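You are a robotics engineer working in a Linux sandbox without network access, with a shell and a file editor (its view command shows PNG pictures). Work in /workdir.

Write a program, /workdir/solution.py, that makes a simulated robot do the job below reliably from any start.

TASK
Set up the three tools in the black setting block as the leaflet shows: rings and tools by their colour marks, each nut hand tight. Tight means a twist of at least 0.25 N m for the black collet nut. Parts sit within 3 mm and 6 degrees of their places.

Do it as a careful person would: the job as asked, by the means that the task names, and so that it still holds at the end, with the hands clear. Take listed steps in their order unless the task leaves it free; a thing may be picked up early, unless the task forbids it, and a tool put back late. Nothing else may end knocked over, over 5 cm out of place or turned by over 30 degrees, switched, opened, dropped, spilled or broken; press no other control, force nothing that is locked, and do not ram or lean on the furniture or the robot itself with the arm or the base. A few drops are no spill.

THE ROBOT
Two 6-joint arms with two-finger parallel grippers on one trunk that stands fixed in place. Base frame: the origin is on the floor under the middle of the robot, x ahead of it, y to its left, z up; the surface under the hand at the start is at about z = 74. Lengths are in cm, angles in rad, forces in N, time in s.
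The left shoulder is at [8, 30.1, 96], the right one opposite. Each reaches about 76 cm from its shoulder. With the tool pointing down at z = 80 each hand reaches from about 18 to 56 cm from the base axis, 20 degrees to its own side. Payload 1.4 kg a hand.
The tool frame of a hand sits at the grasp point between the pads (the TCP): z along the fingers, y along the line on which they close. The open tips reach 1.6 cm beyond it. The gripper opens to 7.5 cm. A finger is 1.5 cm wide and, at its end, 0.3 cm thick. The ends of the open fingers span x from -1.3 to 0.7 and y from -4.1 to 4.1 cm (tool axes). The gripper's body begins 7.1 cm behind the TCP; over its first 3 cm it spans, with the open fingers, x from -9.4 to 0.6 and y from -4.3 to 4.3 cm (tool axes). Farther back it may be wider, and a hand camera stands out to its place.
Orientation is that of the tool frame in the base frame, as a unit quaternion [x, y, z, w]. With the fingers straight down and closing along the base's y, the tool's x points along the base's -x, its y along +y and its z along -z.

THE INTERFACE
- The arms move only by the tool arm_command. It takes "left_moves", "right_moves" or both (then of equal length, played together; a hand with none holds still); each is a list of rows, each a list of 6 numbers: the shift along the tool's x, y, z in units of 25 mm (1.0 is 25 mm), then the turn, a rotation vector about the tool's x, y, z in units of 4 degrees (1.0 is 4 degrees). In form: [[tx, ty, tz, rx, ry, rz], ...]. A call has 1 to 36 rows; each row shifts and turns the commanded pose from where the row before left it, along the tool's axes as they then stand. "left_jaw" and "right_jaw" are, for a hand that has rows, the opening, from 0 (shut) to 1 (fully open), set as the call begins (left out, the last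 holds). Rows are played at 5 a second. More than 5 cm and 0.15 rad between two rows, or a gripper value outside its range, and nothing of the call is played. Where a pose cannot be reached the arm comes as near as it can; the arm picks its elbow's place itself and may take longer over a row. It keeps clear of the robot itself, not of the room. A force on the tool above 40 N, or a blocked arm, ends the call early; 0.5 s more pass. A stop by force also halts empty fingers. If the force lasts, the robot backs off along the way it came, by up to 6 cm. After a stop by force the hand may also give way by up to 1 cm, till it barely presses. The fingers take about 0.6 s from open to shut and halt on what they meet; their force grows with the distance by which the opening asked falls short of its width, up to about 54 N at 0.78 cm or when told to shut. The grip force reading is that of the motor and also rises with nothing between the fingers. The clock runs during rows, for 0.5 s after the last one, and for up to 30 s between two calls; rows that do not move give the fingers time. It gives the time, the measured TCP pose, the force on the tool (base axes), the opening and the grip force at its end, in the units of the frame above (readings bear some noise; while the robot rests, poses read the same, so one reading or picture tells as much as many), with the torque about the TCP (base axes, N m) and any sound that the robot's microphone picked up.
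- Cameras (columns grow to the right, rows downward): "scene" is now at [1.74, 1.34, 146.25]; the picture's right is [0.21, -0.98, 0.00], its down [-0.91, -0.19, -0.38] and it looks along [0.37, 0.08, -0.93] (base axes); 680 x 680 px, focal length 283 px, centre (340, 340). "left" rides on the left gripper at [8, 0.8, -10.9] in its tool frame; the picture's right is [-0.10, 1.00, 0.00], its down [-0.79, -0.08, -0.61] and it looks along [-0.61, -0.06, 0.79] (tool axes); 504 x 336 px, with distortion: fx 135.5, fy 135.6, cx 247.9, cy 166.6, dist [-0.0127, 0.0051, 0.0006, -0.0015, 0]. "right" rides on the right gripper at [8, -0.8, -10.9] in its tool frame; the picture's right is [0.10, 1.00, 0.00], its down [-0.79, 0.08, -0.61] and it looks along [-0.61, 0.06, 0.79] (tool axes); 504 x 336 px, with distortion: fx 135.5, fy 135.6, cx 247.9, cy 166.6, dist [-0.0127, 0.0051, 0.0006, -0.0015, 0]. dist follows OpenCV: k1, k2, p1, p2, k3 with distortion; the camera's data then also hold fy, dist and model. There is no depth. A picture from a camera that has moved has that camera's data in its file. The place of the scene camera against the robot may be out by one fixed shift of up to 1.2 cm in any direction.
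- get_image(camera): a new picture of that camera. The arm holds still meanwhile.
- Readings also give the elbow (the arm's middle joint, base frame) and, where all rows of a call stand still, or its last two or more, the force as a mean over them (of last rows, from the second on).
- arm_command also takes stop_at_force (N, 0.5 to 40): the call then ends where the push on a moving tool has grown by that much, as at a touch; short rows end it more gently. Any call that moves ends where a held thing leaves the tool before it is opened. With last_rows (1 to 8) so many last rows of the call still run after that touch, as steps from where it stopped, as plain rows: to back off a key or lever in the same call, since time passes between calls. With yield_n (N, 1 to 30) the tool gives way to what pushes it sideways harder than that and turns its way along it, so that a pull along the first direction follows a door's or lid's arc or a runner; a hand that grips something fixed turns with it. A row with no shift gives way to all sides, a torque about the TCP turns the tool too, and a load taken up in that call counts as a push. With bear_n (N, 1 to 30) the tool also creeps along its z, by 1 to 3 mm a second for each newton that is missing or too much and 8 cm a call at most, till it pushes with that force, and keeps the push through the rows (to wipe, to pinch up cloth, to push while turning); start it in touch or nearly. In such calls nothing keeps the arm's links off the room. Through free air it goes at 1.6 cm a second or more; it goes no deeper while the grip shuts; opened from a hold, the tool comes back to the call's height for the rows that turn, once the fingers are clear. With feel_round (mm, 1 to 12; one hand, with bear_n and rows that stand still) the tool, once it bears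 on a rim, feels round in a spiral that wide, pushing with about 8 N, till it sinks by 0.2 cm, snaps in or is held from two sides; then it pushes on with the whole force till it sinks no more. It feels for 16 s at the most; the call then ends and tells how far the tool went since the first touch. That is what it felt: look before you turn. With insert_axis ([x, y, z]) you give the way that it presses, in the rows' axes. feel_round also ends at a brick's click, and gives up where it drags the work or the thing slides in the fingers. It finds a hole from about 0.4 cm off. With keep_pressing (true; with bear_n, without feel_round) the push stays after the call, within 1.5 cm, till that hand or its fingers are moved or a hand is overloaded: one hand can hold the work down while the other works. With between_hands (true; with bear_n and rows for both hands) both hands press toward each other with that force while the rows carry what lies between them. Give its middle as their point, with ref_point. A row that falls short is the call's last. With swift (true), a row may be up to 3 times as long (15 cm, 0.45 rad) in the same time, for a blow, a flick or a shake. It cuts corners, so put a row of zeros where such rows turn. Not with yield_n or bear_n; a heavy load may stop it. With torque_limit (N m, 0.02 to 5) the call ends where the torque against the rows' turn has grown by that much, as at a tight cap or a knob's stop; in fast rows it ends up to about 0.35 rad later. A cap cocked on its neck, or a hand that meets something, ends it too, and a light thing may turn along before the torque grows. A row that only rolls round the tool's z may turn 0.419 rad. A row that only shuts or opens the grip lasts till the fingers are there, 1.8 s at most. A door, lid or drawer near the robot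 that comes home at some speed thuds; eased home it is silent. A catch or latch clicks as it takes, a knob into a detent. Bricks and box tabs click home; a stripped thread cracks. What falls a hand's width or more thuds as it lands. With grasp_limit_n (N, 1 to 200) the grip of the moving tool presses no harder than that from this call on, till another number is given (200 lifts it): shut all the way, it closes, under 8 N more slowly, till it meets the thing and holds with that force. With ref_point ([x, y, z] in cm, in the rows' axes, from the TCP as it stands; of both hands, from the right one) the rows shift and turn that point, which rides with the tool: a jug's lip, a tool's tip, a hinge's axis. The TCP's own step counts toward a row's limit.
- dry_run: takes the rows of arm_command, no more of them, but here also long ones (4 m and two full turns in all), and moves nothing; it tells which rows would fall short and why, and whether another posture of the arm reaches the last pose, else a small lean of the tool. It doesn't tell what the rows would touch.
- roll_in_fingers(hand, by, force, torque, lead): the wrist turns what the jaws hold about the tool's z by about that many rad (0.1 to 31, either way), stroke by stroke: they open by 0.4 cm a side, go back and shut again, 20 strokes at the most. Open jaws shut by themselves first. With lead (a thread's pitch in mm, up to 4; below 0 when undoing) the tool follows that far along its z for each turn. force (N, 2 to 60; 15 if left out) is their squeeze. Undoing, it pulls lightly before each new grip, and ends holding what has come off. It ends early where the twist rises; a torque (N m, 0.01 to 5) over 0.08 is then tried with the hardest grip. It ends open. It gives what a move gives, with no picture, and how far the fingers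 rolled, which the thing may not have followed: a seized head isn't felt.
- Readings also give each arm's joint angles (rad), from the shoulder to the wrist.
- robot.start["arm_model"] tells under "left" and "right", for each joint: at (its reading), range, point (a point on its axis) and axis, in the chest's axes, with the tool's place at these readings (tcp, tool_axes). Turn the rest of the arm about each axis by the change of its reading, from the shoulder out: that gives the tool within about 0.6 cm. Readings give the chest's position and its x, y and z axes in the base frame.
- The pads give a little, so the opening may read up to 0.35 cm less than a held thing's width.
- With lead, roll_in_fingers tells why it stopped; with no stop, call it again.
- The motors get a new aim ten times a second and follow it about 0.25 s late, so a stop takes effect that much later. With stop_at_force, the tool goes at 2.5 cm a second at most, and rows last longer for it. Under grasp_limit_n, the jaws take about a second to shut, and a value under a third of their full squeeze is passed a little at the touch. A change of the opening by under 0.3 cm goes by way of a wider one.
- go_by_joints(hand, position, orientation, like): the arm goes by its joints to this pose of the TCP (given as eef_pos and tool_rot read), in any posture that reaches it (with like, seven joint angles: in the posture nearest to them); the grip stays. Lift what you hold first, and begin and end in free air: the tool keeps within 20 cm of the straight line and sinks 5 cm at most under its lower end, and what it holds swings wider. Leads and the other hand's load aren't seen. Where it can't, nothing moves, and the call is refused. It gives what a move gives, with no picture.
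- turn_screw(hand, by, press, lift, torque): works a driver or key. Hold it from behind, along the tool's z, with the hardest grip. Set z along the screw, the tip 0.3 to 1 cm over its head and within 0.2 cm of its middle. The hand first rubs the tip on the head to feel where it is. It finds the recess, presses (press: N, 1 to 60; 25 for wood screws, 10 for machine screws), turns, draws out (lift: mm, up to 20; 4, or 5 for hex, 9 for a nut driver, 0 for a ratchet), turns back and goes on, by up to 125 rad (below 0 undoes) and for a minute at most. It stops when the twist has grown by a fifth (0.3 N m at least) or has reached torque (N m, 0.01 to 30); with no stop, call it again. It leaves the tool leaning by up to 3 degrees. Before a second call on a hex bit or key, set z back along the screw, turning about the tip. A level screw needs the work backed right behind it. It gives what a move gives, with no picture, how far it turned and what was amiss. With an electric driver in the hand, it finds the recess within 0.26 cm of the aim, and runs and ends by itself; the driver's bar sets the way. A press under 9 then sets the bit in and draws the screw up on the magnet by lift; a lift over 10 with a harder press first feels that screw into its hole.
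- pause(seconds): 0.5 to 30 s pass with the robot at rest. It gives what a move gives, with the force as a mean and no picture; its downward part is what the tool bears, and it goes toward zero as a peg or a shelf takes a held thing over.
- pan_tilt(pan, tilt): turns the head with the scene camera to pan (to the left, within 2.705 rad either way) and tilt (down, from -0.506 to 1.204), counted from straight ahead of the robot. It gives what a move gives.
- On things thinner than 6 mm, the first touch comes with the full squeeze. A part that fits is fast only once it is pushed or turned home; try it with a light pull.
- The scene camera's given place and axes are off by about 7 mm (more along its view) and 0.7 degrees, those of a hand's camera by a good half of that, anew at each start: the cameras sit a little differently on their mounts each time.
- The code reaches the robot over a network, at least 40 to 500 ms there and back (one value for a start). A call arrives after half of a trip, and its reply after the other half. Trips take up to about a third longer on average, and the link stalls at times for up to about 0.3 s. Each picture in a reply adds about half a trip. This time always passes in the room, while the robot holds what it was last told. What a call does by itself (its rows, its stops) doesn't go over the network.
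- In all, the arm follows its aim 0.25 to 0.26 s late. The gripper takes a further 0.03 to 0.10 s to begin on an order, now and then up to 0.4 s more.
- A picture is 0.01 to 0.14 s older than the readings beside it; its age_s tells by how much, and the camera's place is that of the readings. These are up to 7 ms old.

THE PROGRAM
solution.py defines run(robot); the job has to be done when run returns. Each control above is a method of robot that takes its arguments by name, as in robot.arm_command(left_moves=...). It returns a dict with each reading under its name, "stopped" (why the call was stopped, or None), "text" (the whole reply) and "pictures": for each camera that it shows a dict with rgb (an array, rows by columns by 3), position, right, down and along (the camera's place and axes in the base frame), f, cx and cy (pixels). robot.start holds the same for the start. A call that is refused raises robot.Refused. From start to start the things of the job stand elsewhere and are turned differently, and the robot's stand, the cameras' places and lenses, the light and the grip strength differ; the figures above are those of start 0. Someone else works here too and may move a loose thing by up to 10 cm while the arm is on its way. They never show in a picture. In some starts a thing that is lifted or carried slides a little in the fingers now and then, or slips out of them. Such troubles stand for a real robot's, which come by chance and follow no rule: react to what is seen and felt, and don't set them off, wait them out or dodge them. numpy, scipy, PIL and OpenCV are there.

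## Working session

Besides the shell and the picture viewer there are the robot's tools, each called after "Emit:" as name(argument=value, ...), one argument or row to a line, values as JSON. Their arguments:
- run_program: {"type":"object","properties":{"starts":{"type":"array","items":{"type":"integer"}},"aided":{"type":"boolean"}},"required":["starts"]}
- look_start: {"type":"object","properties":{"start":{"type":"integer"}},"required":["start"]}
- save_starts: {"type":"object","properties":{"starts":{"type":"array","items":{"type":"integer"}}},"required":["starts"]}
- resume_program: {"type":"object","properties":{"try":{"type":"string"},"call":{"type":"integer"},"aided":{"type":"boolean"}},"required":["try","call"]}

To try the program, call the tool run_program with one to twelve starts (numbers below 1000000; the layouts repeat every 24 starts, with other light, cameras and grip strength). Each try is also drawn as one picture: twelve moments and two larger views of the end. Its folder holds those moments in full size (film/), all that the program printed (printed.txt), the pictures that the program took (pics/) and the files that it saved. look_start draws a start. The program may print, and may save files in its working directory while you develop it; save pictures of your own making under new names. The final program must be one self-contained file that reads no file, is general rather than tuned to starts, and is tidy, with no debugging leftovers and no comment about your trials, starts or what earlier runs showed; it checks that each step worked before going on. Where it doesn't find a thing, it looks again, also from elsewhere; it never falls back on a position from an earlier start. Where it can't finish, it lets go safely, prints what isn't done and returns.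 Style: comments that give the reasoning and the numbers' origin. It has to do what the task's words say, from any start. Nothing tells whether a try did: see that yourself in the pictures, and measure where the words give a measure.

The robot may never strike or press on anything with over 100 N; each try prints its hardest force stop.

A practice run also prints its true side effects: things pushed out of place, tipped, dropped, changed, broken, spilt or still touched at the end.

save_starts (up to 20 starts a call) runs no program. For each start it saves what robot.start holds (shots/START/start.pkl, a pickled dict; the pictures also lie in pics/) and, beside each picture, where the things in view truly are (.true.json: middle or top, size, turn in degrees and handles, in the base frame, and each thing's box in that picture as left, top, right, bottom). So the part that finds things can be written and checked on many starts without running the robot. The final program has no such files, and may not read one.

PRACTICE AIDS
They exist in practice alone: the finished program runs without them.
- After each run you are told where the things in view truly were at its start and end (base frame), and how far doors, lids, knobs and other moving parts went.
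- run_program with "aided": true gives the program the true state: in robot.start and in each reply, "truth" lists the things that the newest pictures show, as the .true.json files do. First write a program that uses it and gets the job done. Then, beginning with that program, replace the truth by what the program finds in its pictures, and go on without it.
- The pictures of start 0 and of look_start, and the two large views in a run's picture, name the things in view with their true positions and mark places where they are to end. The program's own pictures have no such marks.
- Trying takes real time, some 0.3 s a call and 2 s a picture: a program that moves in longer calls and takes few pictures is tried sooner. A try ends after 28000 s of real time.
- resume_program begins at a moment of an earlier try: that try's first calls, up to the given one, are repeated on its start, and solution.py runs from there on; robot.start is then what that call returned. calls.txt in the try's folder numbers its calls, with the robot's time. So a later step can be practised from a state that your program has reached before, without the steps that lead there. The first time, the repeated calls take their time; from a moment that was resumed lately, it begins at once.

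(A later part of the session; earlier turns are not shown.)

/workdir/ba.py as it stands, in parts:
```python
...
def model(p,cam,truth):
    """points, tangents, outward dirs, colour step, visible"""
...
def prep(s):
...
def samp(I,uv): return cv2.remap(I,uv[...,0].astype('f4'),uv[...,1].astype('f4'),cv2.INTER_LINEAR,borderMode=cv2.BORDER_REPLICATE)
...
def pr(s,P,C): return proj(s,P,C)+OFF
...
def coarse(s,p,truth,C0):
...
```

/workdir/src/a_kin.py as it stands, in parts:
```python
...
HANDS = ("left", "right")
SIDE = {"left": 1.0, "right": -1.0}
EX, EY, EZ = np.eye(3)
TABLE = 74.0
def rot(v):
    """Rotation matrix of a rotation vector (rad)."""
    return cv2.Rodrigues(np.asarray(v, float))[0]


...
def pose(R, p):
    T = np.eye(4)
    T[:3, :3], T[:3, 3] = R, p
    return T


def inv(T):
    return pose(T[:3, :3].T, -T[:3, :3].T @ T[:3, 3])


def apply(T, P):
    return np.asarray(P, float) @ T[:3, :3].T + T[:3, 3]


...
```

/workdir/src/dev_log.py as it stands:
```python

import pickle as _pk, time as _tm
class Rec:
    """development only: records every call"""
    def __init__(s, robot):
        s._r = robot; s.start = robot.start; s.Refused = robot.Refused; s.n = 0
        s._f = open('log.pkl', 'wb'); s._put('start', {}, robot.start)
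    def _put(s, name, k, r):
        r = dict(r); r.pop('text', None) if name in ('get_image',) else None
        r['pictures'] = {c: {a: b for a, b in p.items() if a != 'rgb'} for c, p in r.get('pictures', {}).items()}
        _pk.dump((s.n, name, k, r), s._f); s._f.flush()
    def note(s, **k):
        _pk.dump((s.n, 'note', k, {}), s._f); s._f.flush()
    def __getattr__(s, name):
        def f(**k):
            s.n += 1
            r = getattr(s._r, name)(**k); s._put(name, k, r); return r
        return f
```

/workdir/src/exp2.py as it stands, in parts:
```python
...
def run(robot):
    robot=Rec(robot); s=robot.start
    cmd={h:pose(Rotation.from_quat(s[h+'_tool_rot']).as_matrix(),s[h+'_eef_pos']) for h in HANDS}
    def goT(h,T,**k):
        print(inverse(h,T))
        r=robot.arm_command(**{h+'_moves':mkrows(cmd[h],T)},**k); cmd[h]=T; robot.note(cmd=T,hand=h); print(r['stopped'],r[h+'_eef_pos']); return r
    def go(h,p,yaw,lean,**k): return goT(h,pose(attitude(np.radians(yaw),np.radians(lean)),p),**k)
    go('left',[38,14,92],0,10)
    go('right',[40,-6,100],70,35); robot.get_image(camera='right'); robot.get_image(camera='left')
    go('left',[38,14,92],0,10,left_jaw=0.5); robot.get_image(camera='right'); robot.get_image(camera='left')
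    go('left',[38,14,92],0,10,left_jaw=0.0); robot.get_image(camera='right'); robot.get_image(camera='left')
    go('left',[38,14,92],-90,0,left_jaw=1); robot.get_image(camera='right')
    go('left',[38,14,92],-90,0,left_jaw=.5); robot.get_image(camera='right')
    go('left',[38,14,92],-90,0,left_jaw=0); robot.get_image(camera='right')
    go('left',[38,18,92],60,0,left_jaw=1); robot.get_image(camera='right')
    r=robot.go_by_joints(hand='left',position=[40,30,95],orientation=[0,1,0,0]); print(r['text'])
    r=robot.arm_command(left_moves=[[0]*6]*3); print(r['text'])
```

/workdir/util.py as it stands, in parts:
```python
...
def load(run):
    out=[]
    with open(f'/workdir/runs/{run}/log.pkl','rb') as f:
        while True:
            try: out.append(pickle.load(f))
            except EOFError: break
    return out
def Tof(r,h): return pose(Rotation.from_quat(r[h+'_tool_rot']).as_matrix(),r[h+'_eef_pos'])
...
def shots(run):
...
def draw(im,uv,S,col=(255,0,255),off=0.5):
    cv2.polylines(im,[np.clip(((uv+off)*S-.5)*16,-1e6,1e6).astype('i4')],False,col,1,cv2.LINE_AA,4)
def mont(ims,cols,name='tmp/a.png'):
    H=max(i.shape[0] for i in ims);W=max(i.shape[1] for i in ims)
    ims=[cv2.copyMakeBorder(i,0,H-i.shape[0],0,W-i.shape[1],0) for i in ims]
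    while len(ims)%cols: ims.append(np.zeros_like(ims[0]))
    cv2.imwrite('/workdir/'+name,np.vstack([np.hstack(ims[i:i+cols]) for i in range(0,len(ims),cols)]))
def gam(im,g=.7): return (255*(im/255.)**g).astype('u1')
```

View /workdir/tmp/a.png

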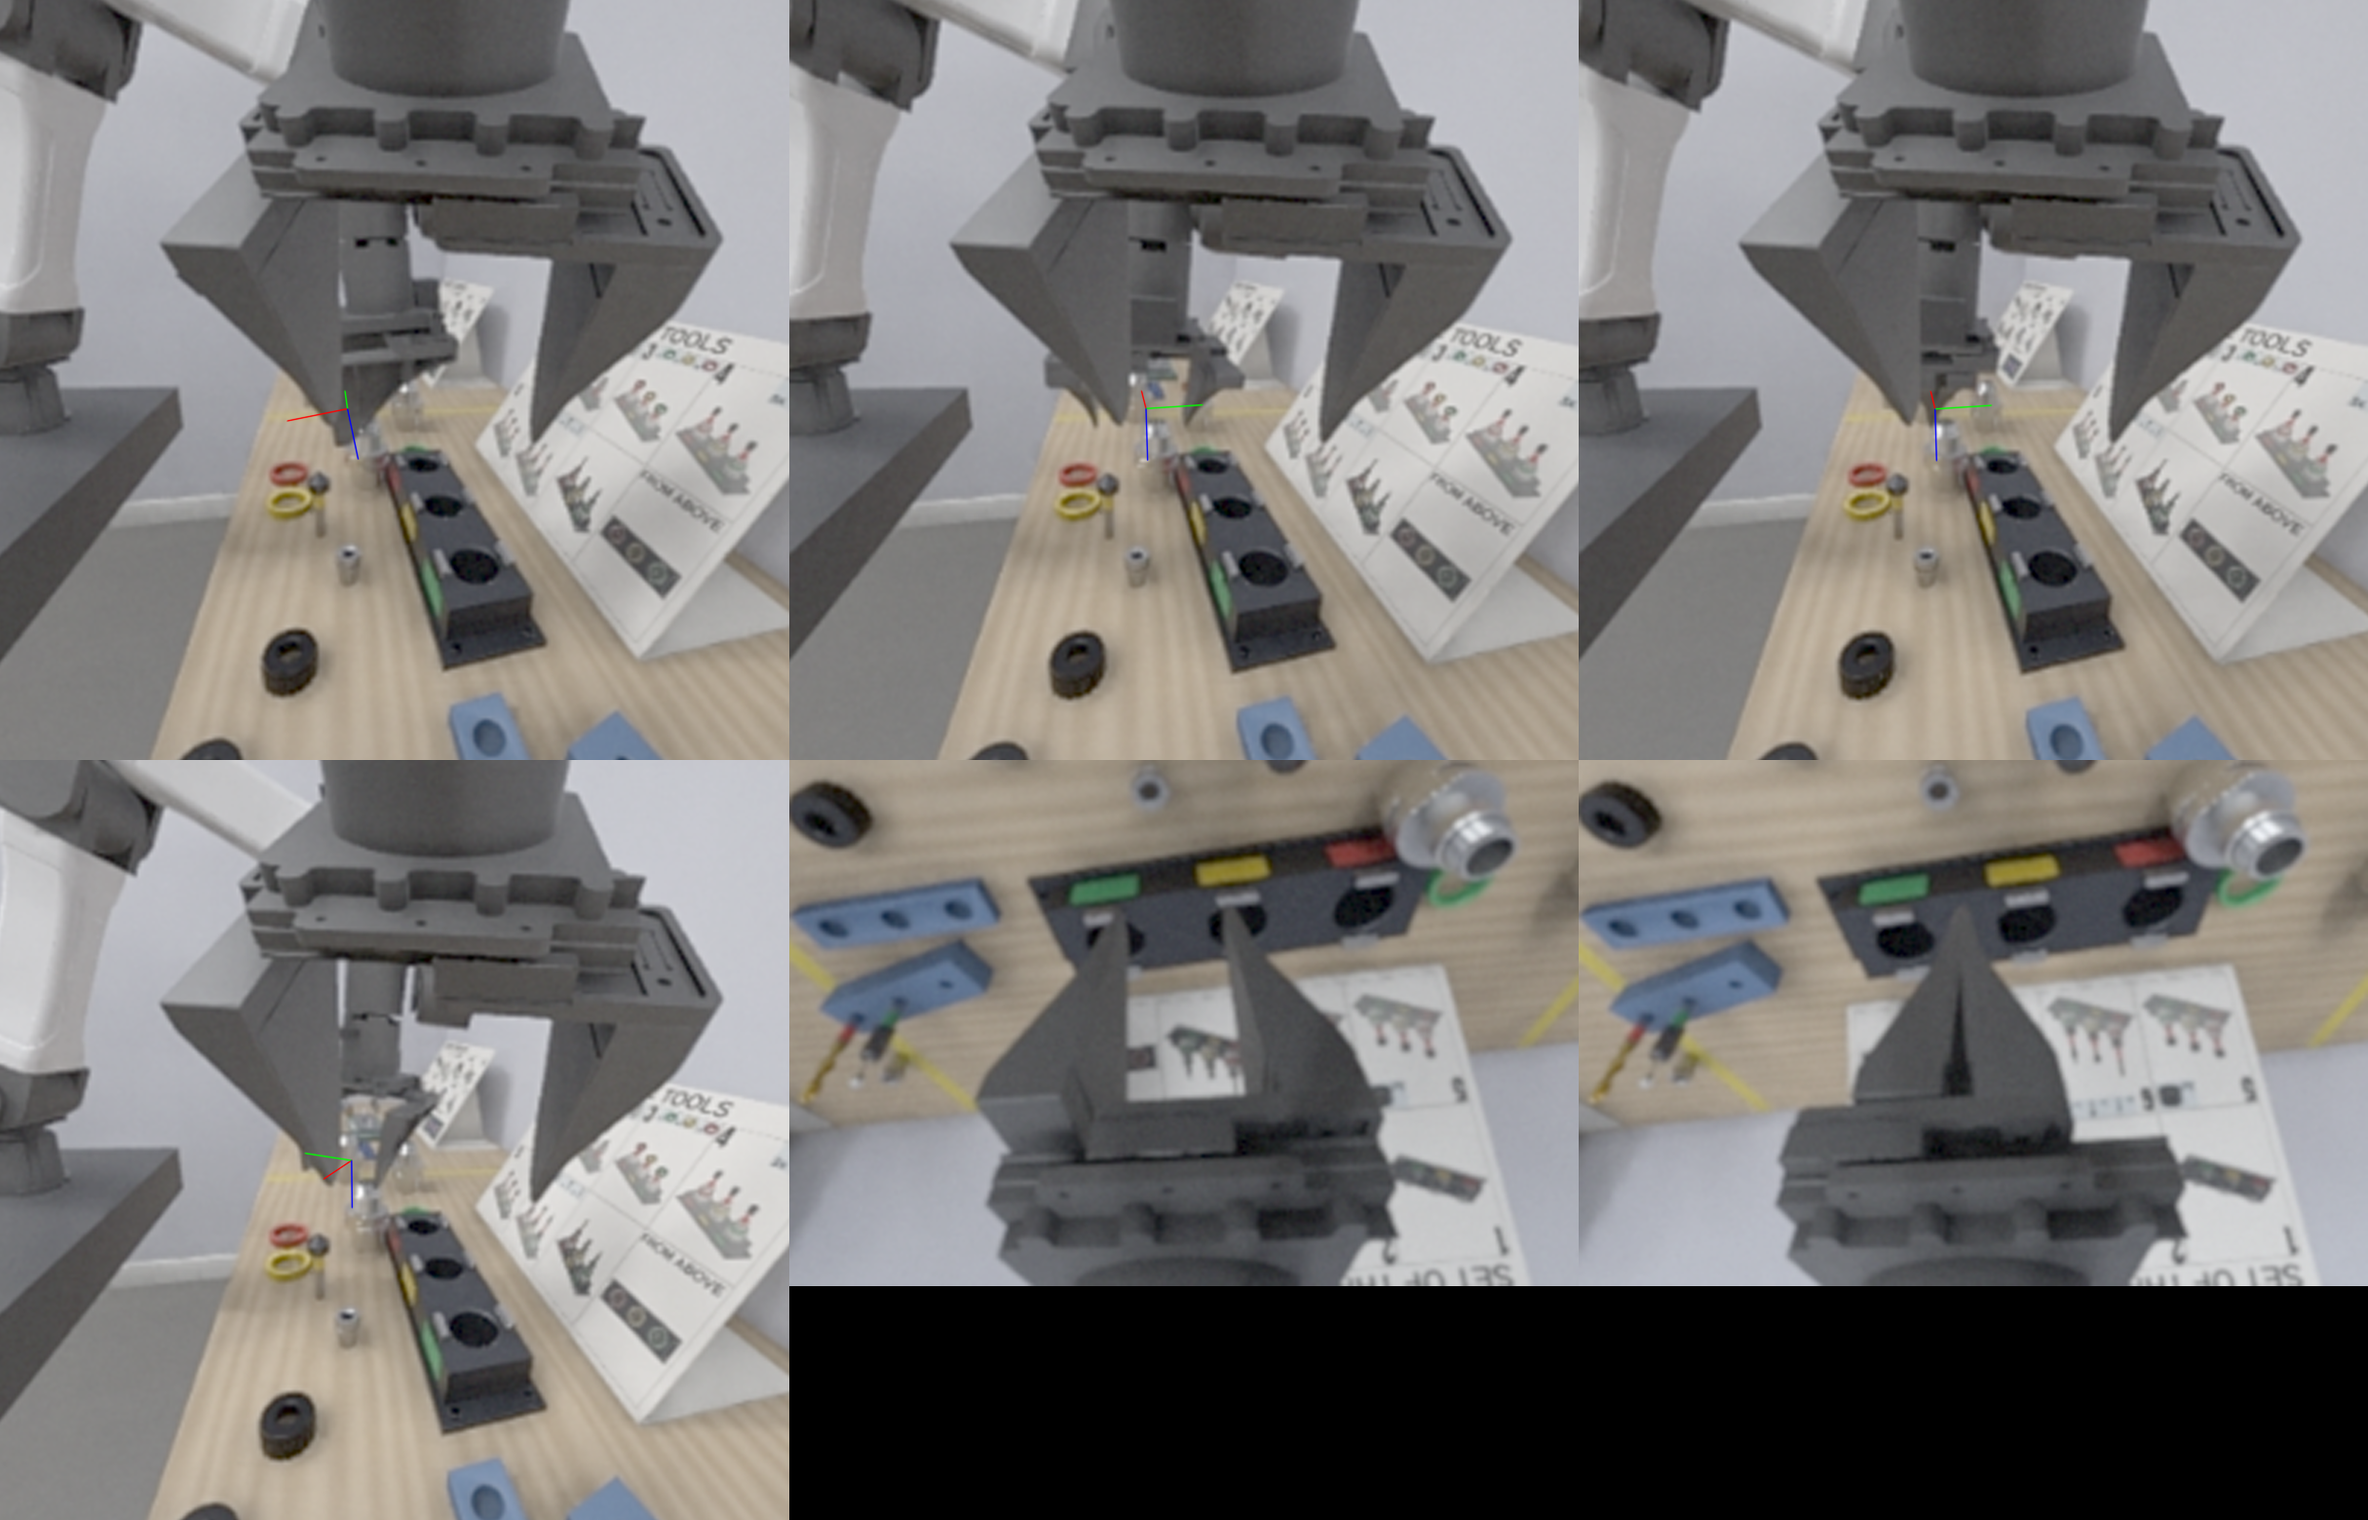

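```bash
cd /workdir; python3 - <<'E'
s=open('src/exp2.py').read()
s=s[:s.index("    go('left',[38,14,92]")]+'''    go('left',[38,12,90],0,0)
    go('right',[44,-6,108],60,45,right_jaw=0.0); robot.get_image(camera='right')
    go('right',[46,-1,104],50,45); robot.get_image(camera='right')
    go('left',[38,12,90],-90,0,left_jaw=1); robot.get_image(camera='right')
    go('left',[38,12,90],-90,0,left_jaw=0.3); robot.get_image(camera='right')
    go('right',[40,-30,100],0,20)
    go('left',[40,5,108],-90,60,left_jaw=1.0); robot.pan_tilt(pan=0.2,tilt=0.8); robot.get_image(camera='scene')
'''
open('src/exp2.py','w').write(s)
E
cat src/a_kin.py src/dev_log.py src/exp2.py > solution.py
```

```text
(no output)
```

Emit:
run_program(
  starts=[0],
  aided=true,
)

```text
start 0: the program ran to its end; ended at 16 s after 13 calls; force stops 0; side effects: none; picture: runs/007_start0/film.png
truly, at the start (base frame, cm): bare collet chuck middle [42.0, 32.3, 78.9], turned -50.0 degrees; red marker ring middle [31.3, 35.5, 74.7], turned -123.0 degrees; spring collet middle [36.8, -23.3, 75.7], turned 47.0 degrees; twist drill middle [55.4, -18.7, 80.2], turned 14.0 degrees; bare collet chuck middle [51.8, 51.2, 78.9], turned 7.0 degrees; yellow marker ring middle [31.7, 27.6, 74.7], turned 179.0 degrees; spring collet middle [38.1, 13.9, 75.7], turned -164.0 degrees; countersink middle [35.5, 21.4, 78.3], turned 43.0 degrees; bare collet chuck middle [40.9, 57.2, 78.9], turned -52.0 degrees; green marker ring middle [50.8, 38.6, 74.7], turned 73.0 degrees; spring collet middle [67.2, -23.4, 75.7], turned -154.0 degrees; edge finder middle [54.1, -13.4, 80.1], turned 14.0 degrees; black collet nut middle [33.1, 5.4, 75.2], turned -90.0 degrees; black collet nut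 middle [28.8, -1.7, 75.2], turned -47.0 degrees; black collet nut middle [37.1, -8.1, 75.2], turned 96.0 degrees; brass bush middle [33.9, -39.1, 75.0], turned -90.0 degrees
truly, at the end (base frame, cm): bare collet chuck middle [42.0, 32.3, 78.9], turned -50.0 degrees; red marker ring middle [31.3, 35.5, 74.7], turned -123.0 degrees; spring collet middle [36.8, -23.3, 75.7], turned 47.0 degrees; twist drill middle [55.4, -18.7, 80.2], turned 14.0 degrees; bare collet chuck middle [51.8, 51.2, 78.9], turned 7.0 degrees; yellow marker ring middle [31.7, 27.6, 74.7], turned 179.0 degrees; spring collet middle [38.1, 13.9, 75.7], turned -164.0 degrees; countersink middle [35.5, 21.4, 78.3], turned 43.0 degrees; bare collet chuck middle [40.9, 57.2, 78.9], turned -52.0 degrees; green marker ring middle [50.8, 38.6, 74.7], turned 73.0 degrees; spring collet middle [67.2, -23.4, 75.7], turned -154.0 degrees; edge finder middle [54.1, -13.4, 80.1], turned 14.0 degrees; black collet nut middle [33.1, 5.4, 75.2], turned -90.0 degrees; black collet nut middle [28.8, -1.7, 75.2], turned -47.0 degrees; black collet nut middle [37.1, -8.1, 75.2], turned 96.0 degrees; square flange middle [37.9, -30.1, 74.8], turned -95.0 degrees
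[0.45924235 0.54939504 1.4403293  1.15186831 1.57079633 0.45924235]
None [37.73, 12.32, 90.34]
[ 0.4558413   0.25041555  1.27986147  0.91843806  1.16559567 -0.44331578]
None [43.6, -6.47, 108.0]
[ 0.57614075  0.34631255  1.33001943  0.7021666   1.36268242 -0.21277329]
None [45.9, -1.18, 104.87]
[ 0.61072596  0.48875765  1.53305344  1.11978157  1.57079633 -0.96007036]
None [38.14, 12.11, 89.77]
[ 0.61072596  0.48875765  1.53305344  1.11978157  1.57079633 -0.96007036]
None [38.0, 12.08, 89.61]
[0.         0.10467561 1.63366991 1.05418128 1.57079633 0.        ]
None [40.18, -29.74, 100.08]
[ 0.36000774  0.21704235  1.40803935  0.96864747  0.62577733 -0.9254907 ]
None [43.26, 6.66, 107.7]
```

```bash
cd /workdir; cat > t.py <<'E'
from ba import *
p,_=pickle.load(open('tmp/ba0.pkl','rb'))
S=shots('007_start0'); truth=S[0]['truth']; S=S[3:]
x=np.radians([-0.03,1.9,-2.4,3.1,1.12,-2.2])
ims=[]
for s,plane in zip([S[0],S[1],S[2],S[3]],'xxyy'):
    prep(s); s['mask'][:]=True; E=coarse(s,p,truth,s['C'])
    T=Tof(s['last'],'left'); T=T@pose(rot(np.radians([-1.5,2.5,2.7])),[-.1,.7,.3])
    Z=22; u,v=np.meshgrid(np.arange(-13*Z,13*Z)/Z,np.arange(-24*Z,5*Z)/Z)
    P=apply(T,np.stack([u,0*u,v],-1) if plane=='x' else np.stack([0*u-2,u,v],-1))
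    im=samp(gam(s['bgr'],.5),pr(s,P,E))
    for a in range(-12,13,2):
        for b in range(-22,5,2): cv2.circle(im,((a+13)*Z,(b+24)*Z),4 if a==0 and b==0 else 1,(0,0,255),-1)
    ims.append(im); print(apply(inv(T),E[:3,3]))
ims.append(cv2.resize(gam(S[4]['bgr'],.5)[200:500,200:470],None,fx=2.1,fy=2.1))
mont([ims[0],ims[1],ims[2],ims[3],ims[4]],3)
E
python3 t.py
```

```text
[  0.355 -31.634 -21.06 ]
[ -0.433 -24.896 -17.897]
[-20.966 -12.063 -18.485]
[-21.008 -11.669 -18.611]
```

View /workdir/tmp/a.png

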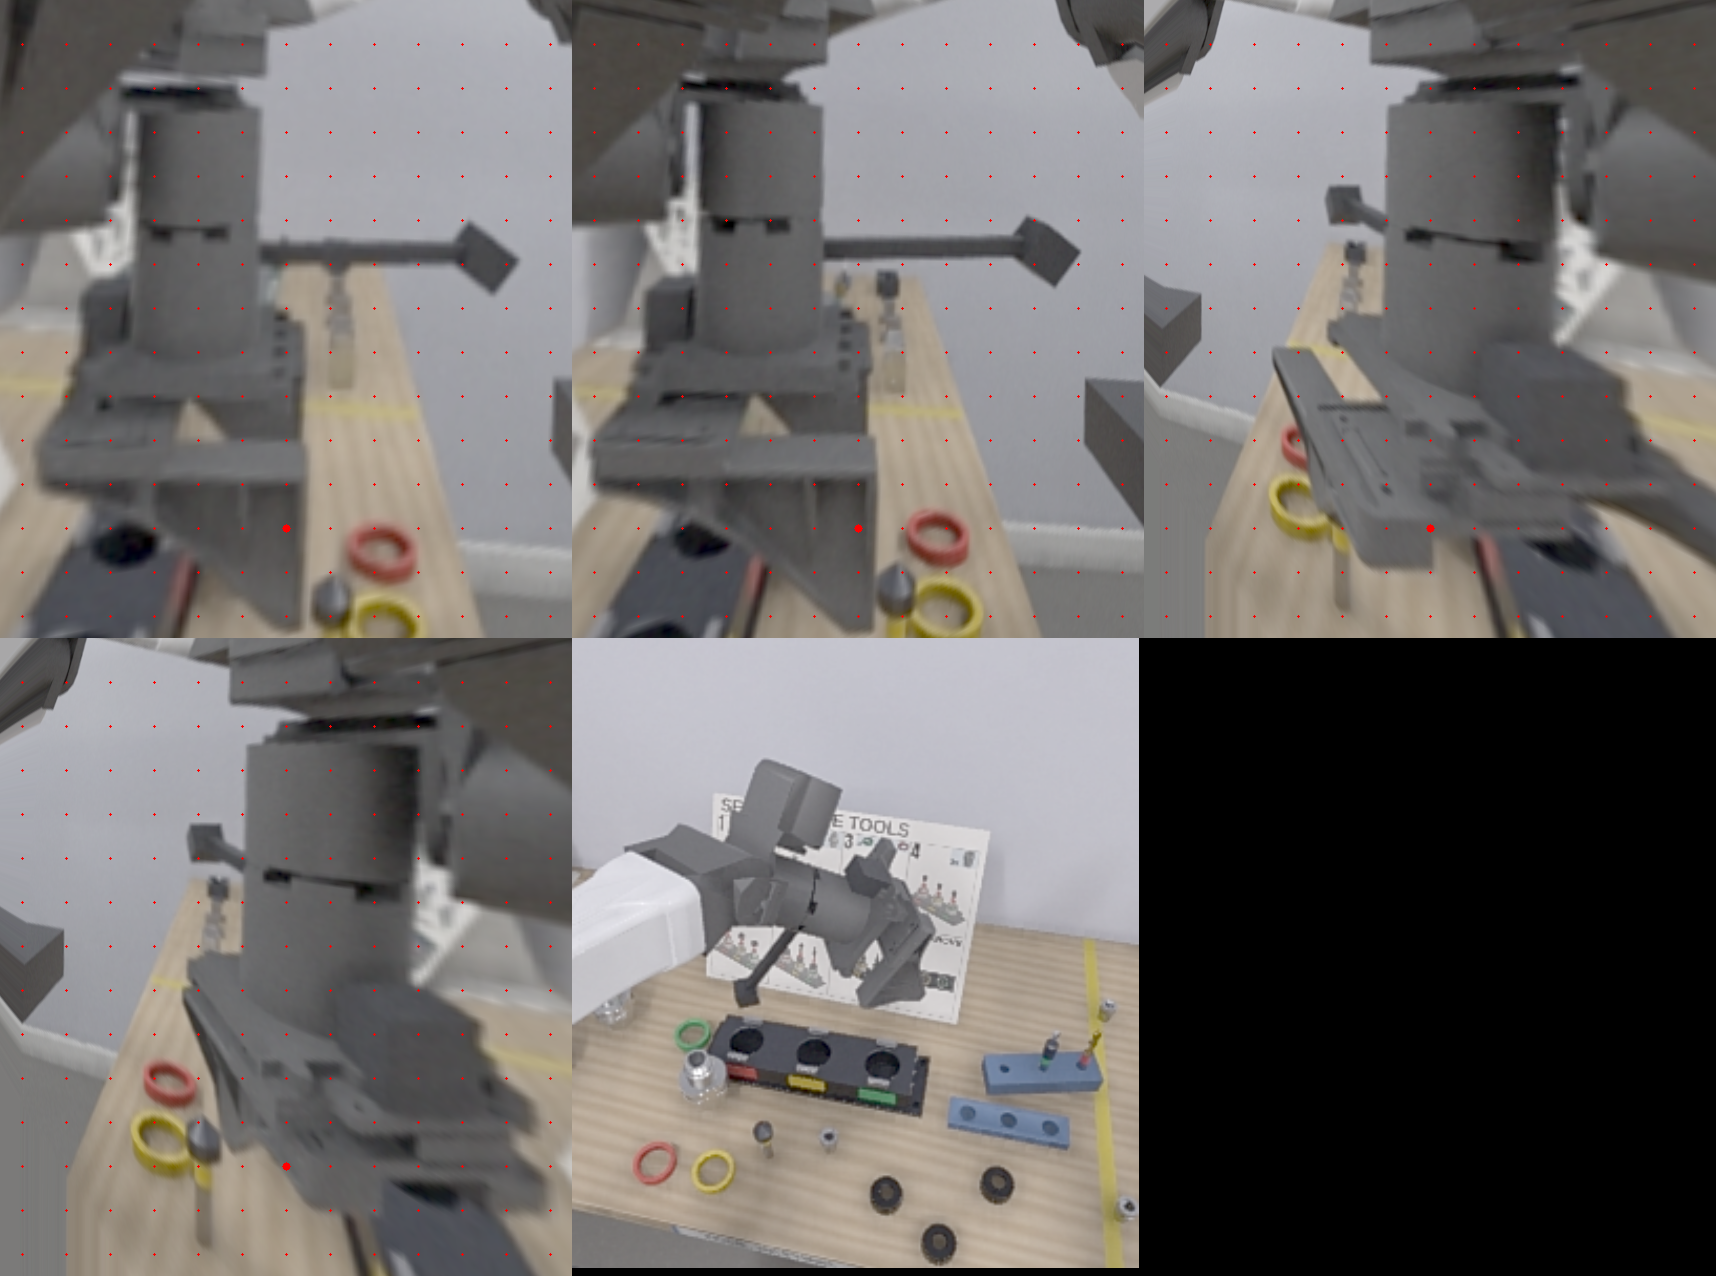

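```bash
cd /workdir
cat > src/b_see.py <<'E'


# ---------------------------------------------------------------------------------------------
# Pictures, and fitting outlines to their edges

WOOD = np.array([1.24, 1.0, 0.74], np.float32)   # every picture is balanced to give the bench this colour
DARK, BRIGHT = (-1, -1, -1), (1, 1, 1)


class Shot:
    """One picture with its camera. `C` is the camera's pose (axes: right, down, along)."""

    def __init__(self, picture):
        self.C = pose(np.array([picture[k] for k in ("right", "down", "along")]).T, picture["position"])
        self.focal = np.array([picture["f"], picture.get("fy", picture["f"])])
        self.centre = np.array([picture["cx"], picture["cy"]]) - 0.5    # pixel middles lie at whole numbers
        self.dist = picture.get("dist")
        self.image = cv2.GaussianBlur(np.asarray(picture["rgb"], np.float32), (0, 0), 0.6)
        self.clear = np.ones(self.image.shape[:2], bool)                # False where the robot hides the room
        self.softened = {}

    def balance(self):
        """Take out the camera's brightness and colour cast, by the wood that fills most of the bench."""
        x, y = np.meshgrid(np.arange(28.0, 76.0, 1.5), np.arange(-60.0, 60.0, 1.5))
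        P = np.c_[x.ravel(), y.ravel(), np.full(x.size, TABLE)]
        rgb = self.sample(self.project(P[self.sees(P)])) if self.sees(P).any() else np.zeros((0, 3))
        wood = rgb[(rgb[:, 0] > 1.25 * rgb[:, 2]) & (rgb[:, 0] < 2.6 * rgb[:, 2]) & (rgb[:, 1] > 25)]
        level = np.median(wood, axis=0) if len(wood) > 30 else self.image.mean() * WOOD
        self.image *= (WOOD / level).astype(np.float32)

    def project(self, P, C=None):
        C = self.C if C is None else C
        X = (np.asarray(P, float) - C[:3, 3]) @ C[:3, :3]
        z = np.maximum(X[..., 2], 1e-2)
        x, y = X[..., 0] / z, X[..., 1] / z
        if self.dist is not None:
            k1, k2, p1, p2 = self.dist[:4]
            r2 = np.minimum(x * x + y * y, 6.0)
            g = 1 + k1 * r2 + k2 * r2 * r2
            x, y = (x * g + 2 * p1 * x * y + p2 * (r2 + 2 * np.minimum(x * x, 6.0)),
                    y * g + 2 * p2 * x * y + p1 * (r2 + 2 * np.minimum(y * y, 6.0)))
        return np.stack([x, y], axis=-1) * self.focal + self.centre

    def open_at(self, uv, margin=3):
        h, w = self.clear.shape
        u, v = uv[..., 0], uv[..., 1]
        inside = (u > margin) & (u < w - 1 - margin) & (v > margin) & (v < h - 1 - margin)
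        return inside & self.clear[np.clip(v, 0, h - 1).astype(int), np.clip(u, 0, w - 1).astype(int)]

    def sees(self, P, C=None):
        C = self.C if C is None else C
        return self.open_at(self.project(P, C)) & ((P - C[:3, 3]) @ C[:3, 2] > 1.0)

    def sample(self, uv, blur=0):
        if blur and blur not in self.softened:
            self.softened[blur] = cv2.GaussianBlur(self.image, (0, 0), blur)
        flat = np.clip(uv, -9.0, 999.0).astype(np.float32).reshape(-1, 2)
        n, width = len(flat), 1000                                      # remap takes maps of limited size only
        grid = np.concatenate([flat, np.zeros((width - n % width, 2), np.float32)]).reshape(-1, width, 2)
        out = cv2.remap(self.softened[blur] if blur else self.image, grid, None, cv2.INTER_LINEAR,
                        borderMode=cv2.BORDER_REPLICATE)
        return out.reshape(-1, 3)[:n].reshape(uv.shape[:-1] + (3,))


class Outline:
    """Points on the edges of a model, each with the edge's direction, the way out of the thing, and
    the colour by which the thing differs from what lies beyond (zero: either way round)."""

    def __init__(self):
        self.P, self.along, self.out, self.step = (np.zeros((0, 3)) for _ in range(4))

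    def add(self, P, along, out, step):
        step = np.asarray(step, float)
        step = step / np.maximum(np.linalg.norm(step, axis=-1, keepdims=True), 1e-9)
        for name, value in zip(("P", "along", "out", "step"), (P, along, out, step)):
            setattr(self, name, np.vstack([getattr(self, name), np.broadcast_to(value, np.shape(P))]))

    def line(self, a, b, n, out, step):
        a, b = np.array(a, float), np.array(b, float)
        share = 0.07 + 0.86 * (np.arange(n) + 0.5) / n                  # corners are blurred: keep off them
        self.add(a + np.outer(share, b - a), (b - a) / np.linalg.norm(b - a), out, step)

    def keep(self, mask):
        self.P, self.along, self.out, self.step = self.P[mask], self.along[mask], self.out[mask], self.step[mask]
        return self

    def placed(self, T):
        other = Outline()
        other.add(apply(T, self.P), self.along @ T[:3, :3].T, self.out @ T[:3, :3].T, self.step)
        return other

    def drawn(self, shot, C=None):
        """Pixel, outward normal and visibility of each point."""
        uv = shot.project(self.P, C)
        t = shot.project(self.P + 0.05 * self.along, C) - uv
        normal = t[:, ::-1] * [-1, 1] / (np.linalg.norm(t, axis=1, keepdims=True) + 1e-9)
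        outward = ((shot.project(self.P + 0.05 * self.out, C) - uv) * normal).sum(axis=1)
        return uv, normal * np.where(outward < 0, -1, 1)[:, None], shot.sees(self.P, C)

    def contrast(self, difference):
        """How well colour differences across the edges (points on the first axis) agree with the model."""
        step = self.step.reshape((len(self.P),) + (1,) * (difference.ndim - 2) + (3,))
        return np.where(step.any(axis=-1), (difference * step).sum(axis=-1), np.linalg.norm(difference, axis=-1))

    def match(self, shot, C, reach):
        """The strongest fitting edge within `reach` px across each point: indices, pixels, normals."""
        uv, normal, ok = self.drawn(shot, C)
        offsets = np.arange(-reach - 1, reach + 1.01, 0.5)
        across = uv[:, None] + offsets[:, None] * normal[:, None]
        side = 0.8 * (normal[:, ::-1] * [-1, 1])[:, None]
        profile = (shot.sample(across - side) + shot.sample(across) + shot.sample(across + side)) / 3
        g, offsets = self.contrast(profile[:, :-2] - profile[:, 2:]), offsets[1:-1]
        best = np.argmax((g * (1 - 0.3 * (offsets / reach) ** 2))[:, 1:-1], axis=1) + 1
        a, b, c = (g[np.arange(len(g)), best + k] for k in (-1, 0, 1))
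        shift = offsets[best] + 0.25 * (a - c) / np.minimum(a - 2 * b + c, -1e-6)
        ok &= (b > 0.03) & (b >= a) & (b >= c)                          # 0.03 is about twice the grain
        return np.nonzero(ok)[0], (uv + shift[:, None] * normal)[ok], normal[ok]


def robust_fit(residuals, x, mean, information, scale, sigma=0.7, rounds=3):
    """Gauss-Newton on pixel residuals with Cauchy weights and a Gaussian prior. Neighbouring edge points
    err together, so `sigma` is set well above the 0.25 px by which they scatter."""
    for _ in range(rounds):
        r = residuals(x)
        J = np.array([(residuals(x + 1e-4 * e) - r) / 1e-4 for e in np.eye(len(x))]).T
        weight = 1 / (1 + (r / scale) ** 2) / sigma ** 2
        H = J.T @ (J * weight[:, None]) + information
        x = x - np.linalg.solve(H, J.T @ (weight * r) + information @ (x - mean))
    return x, np.linalg.inv(H), residuals(x)


def nudged(C, x):
    """The pose turned about its own origin by x[:3] and shifted by x[3:], both in the outer frame."""
    return pose(rot(x[:3]) @ C[:3, :3], C[:3, 3] + x[3:])


def fit_camera(shot, outline, C0, covariance):
    """Fit a camera's pose to an outline, from the belief C0 with that covariance.
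    Returns the nudge, its covariance, and the share of the visible points that lie on an edge."""
    information = np.linalg.inv(covariance)
    uv, normal, visible = outline.drawn(shot, C0)
    if visible.sum() < 12:
        return np.zeros(6), covariance, 0.0

    def refine(x, reaches):
        for reach in reaches:
            index, found, n = outline.match(shot, nudged(C0, x), reach)
            x, cov, r = robust_fit(
                lambda v: ((shot.project(outline.P[index], nudged(C0, v)) - found) * n).sum(axis=1),
                x, np.zeros(6), information, reach / 4)
        return x, cov, (np.abs(r) < 0.8).sum() / max(shot.sees(outline.P, nudged(C0, x)).sum(), 12)

    draws = np.random.default_rng(0).standard_normal((1500, 6)) @ np.linalg.cholesky(covariance).T
    spread = np.mean([np.median(np.abs(shot.project(outline.P[visible], nudged(C0, x)) - uv[visible]))
                      for x in draws[:10]])
    if spread < 1.0:
        return refine(np.zeros(6), (4, 2, 2))
    # Too unsure for a local search: score poses drawn from the belief on a blurred picture first.
    scores = []
    for x in draws:
        p = shot.project(outline.P, nudged(C0, x))
        g = outline.contrast(shot.sample(p - 2.5 * normal, 2.0) - shot.sample(p + 2.5 * normal, 2.0))
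        scores.append(np.clip(g, -0.2, 0.2)[shot.open_at(p)].sum())
    starts = [np.zeros(6)] + list(draws[np.argsort(scores)[-5:]])
    return max((refine(x, (7, 4, 3, 2, 2)) for x in starts), key=lambda fit: fit[2])


# The setting block and the bench round it, measured in hand-camera pictures. Origin: on the bench
# under the middle bore. The block is bolted down with its length along y, the red place on the left.
COLOURS = ("red", "yellow", "green")
BORE_Y = {"red": 10.0, "yellow": 0.0, "green": -10.0}
BLOCK_TOP = 4.0
PAINT = {"red": (0.85, 0.35, 0.35), "yellow": (0.75, 0.65, 0.1), "green": (0.3, 0.85, 0.4)}


def ring_of(n):
    angle = np.linspace(0, 2 * np.pi, n, endpoint=False)
    return np.c_[np.cos(angle), np.sin(angle), np.zeros(n)]


def bench_outline(origin, eye, empty=COLOURS):
    """The fixed edges that a camera at `eye` can see; `empty` names the bores that hold nothing."""
    x, y, z = eye - origin
    o = Outline()
    for colour, m in BORE_Y.items():
        if x < -6.0:
            for s in (1, -1):
                o.line((-4.13, m + 2.57 * s, 1.2), (-4.13, m + 2.57 * s, 3.66), 4, s * EY, PAINT[colour])
            for h, s in ((1.2, -1), (3.66, 1)):
                o.line((-4.13, m - 2.57, h), (-4.13, m + 2.57, h), 7, s * EZ, PAINT[colour])
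        if colour in empty:
            u = ring_of(20)
            u = u[np.abs(u[:, 0]) < 0.75]                               # the rest lies behind the lugs
            o.add(2.37 * u + (0, m, BLOCK_TOP), np.cross(EZ, u), u, DARK)
    if x < 3.9:
        for a, b in ((-14, -12), (-7.5, -2.5), (2.5, 7.5), (12, 14)):
            o.line((3.91, a, 4.04), (3.91, b, 4.04), 4, EX + EZ, DARK)
    if x < -4.8:
        o.line((-4.81, -16.4, 0), (-4.81, 16.4, 0), 30, -EX - EZ, DARK)
    for s in (1, -1):
        if y * s > 16.4:
            o.line((-4.8, 16.41 * s, 0), (4.8, 16.41 * s, 0), 8, s * EY, DARK)
        if 14.5 - y * s > 0.9 * (z - BLOCK_TOP):
            o.line((-0.8, 14.48 * s, 4.04), (3.9, 14.48 * s, 4.04), 6, s * EY + EZ, DARK)
        for tape in (40.89, -40.99):                                    # the yellow tapes, 1.9 cm wide
            o.line((-22, tape + 0.96 * s, 0), (30, tape + 0.96 * s, 0), 24, s * EY, (0.1, 0.25, -1))
    if x > -23.5:
        o.line((-24.54, -70, 0), (-24.54, 70, 0), 50, -EX, (1, 0.5, -0.3))   # the bench's front edge
    return o.placed(pose(np.eye(3), origin))
E
cat > lib.py <<'E'
from util import *
exec(open('/workdir/src/b_see.py').read())
def mkshot(s):
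    d=dict(s); d['rgb']=s['bgr'][...,::-1]; sh=Shot(d); return sh
def show(sh,o,C=None,Z=3,col=(255,0,255),im=None):
    if im is None: im=cv2.resize(gam(np.clip(sh.image[...,::-1]*110,0,255)),None,fx=Z,fy=Z,interpolation=cv2.INTER_CUBIC)
    uv,n,ok=o.drawn(sh,C); t=n[:,::-1]*[-1,1]*.6
    for u,t in zip(uv[ok],t[ok]): draw(im,np.array([u-t,u+t]),Z,col)
    return im
E
cat > t.py <<'E'
from lib import *
# silhouettes from temporal max
ims=[]
for run in('005_start0','005_start7'):
  S=shots(run)
  for h in HANDS:
    A=np.percentile(np.array([s['bgr'] for s in S if s['cam']==h]),85,axis=0).astype('u1')
    s=[s for s in S if s['cam']==h][0]; M=inv(s['T'])@s['C']; sd=SIDE[h]
    sh=mkshot(s); Z=3.5
    im=cv2.resize(gam(A,.6),None,fx=Z,fy=Z,interpolation=cv2.INTER_CUBIC)
    for sg in(1,-1):
        for z in range(-6,3): draw(im,sh.project([[.65,sg*3.75,z],[.65,sg*7.75,z]],M),Z,(0,0,255) if z else (0,255,255))
        for y in np.arange(3.75,8): draw(im,sh.project([[.65,sg*y,-6],[.65,sg*y,2]],M),Z,(0,0,255))
        draw(im,sh.project([[.65,sg*3.75,1.6],[-.7,sg*3.75,1.6],[-4.8,sg*3.75,-4]],M),Z,(0,255,0))
        draw(im,sh.project([[-3.75,sg*2.8+.15*sd,-9],[-3.75,sg*2.8+.15*sd,-14]],M),Z,(0,255,0))
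    ims.append(im[int(130*Z):,int(130*Z):int(370*Z)])
mont(ims,2)
E
python3 t.py
```

```text
(no output)
```

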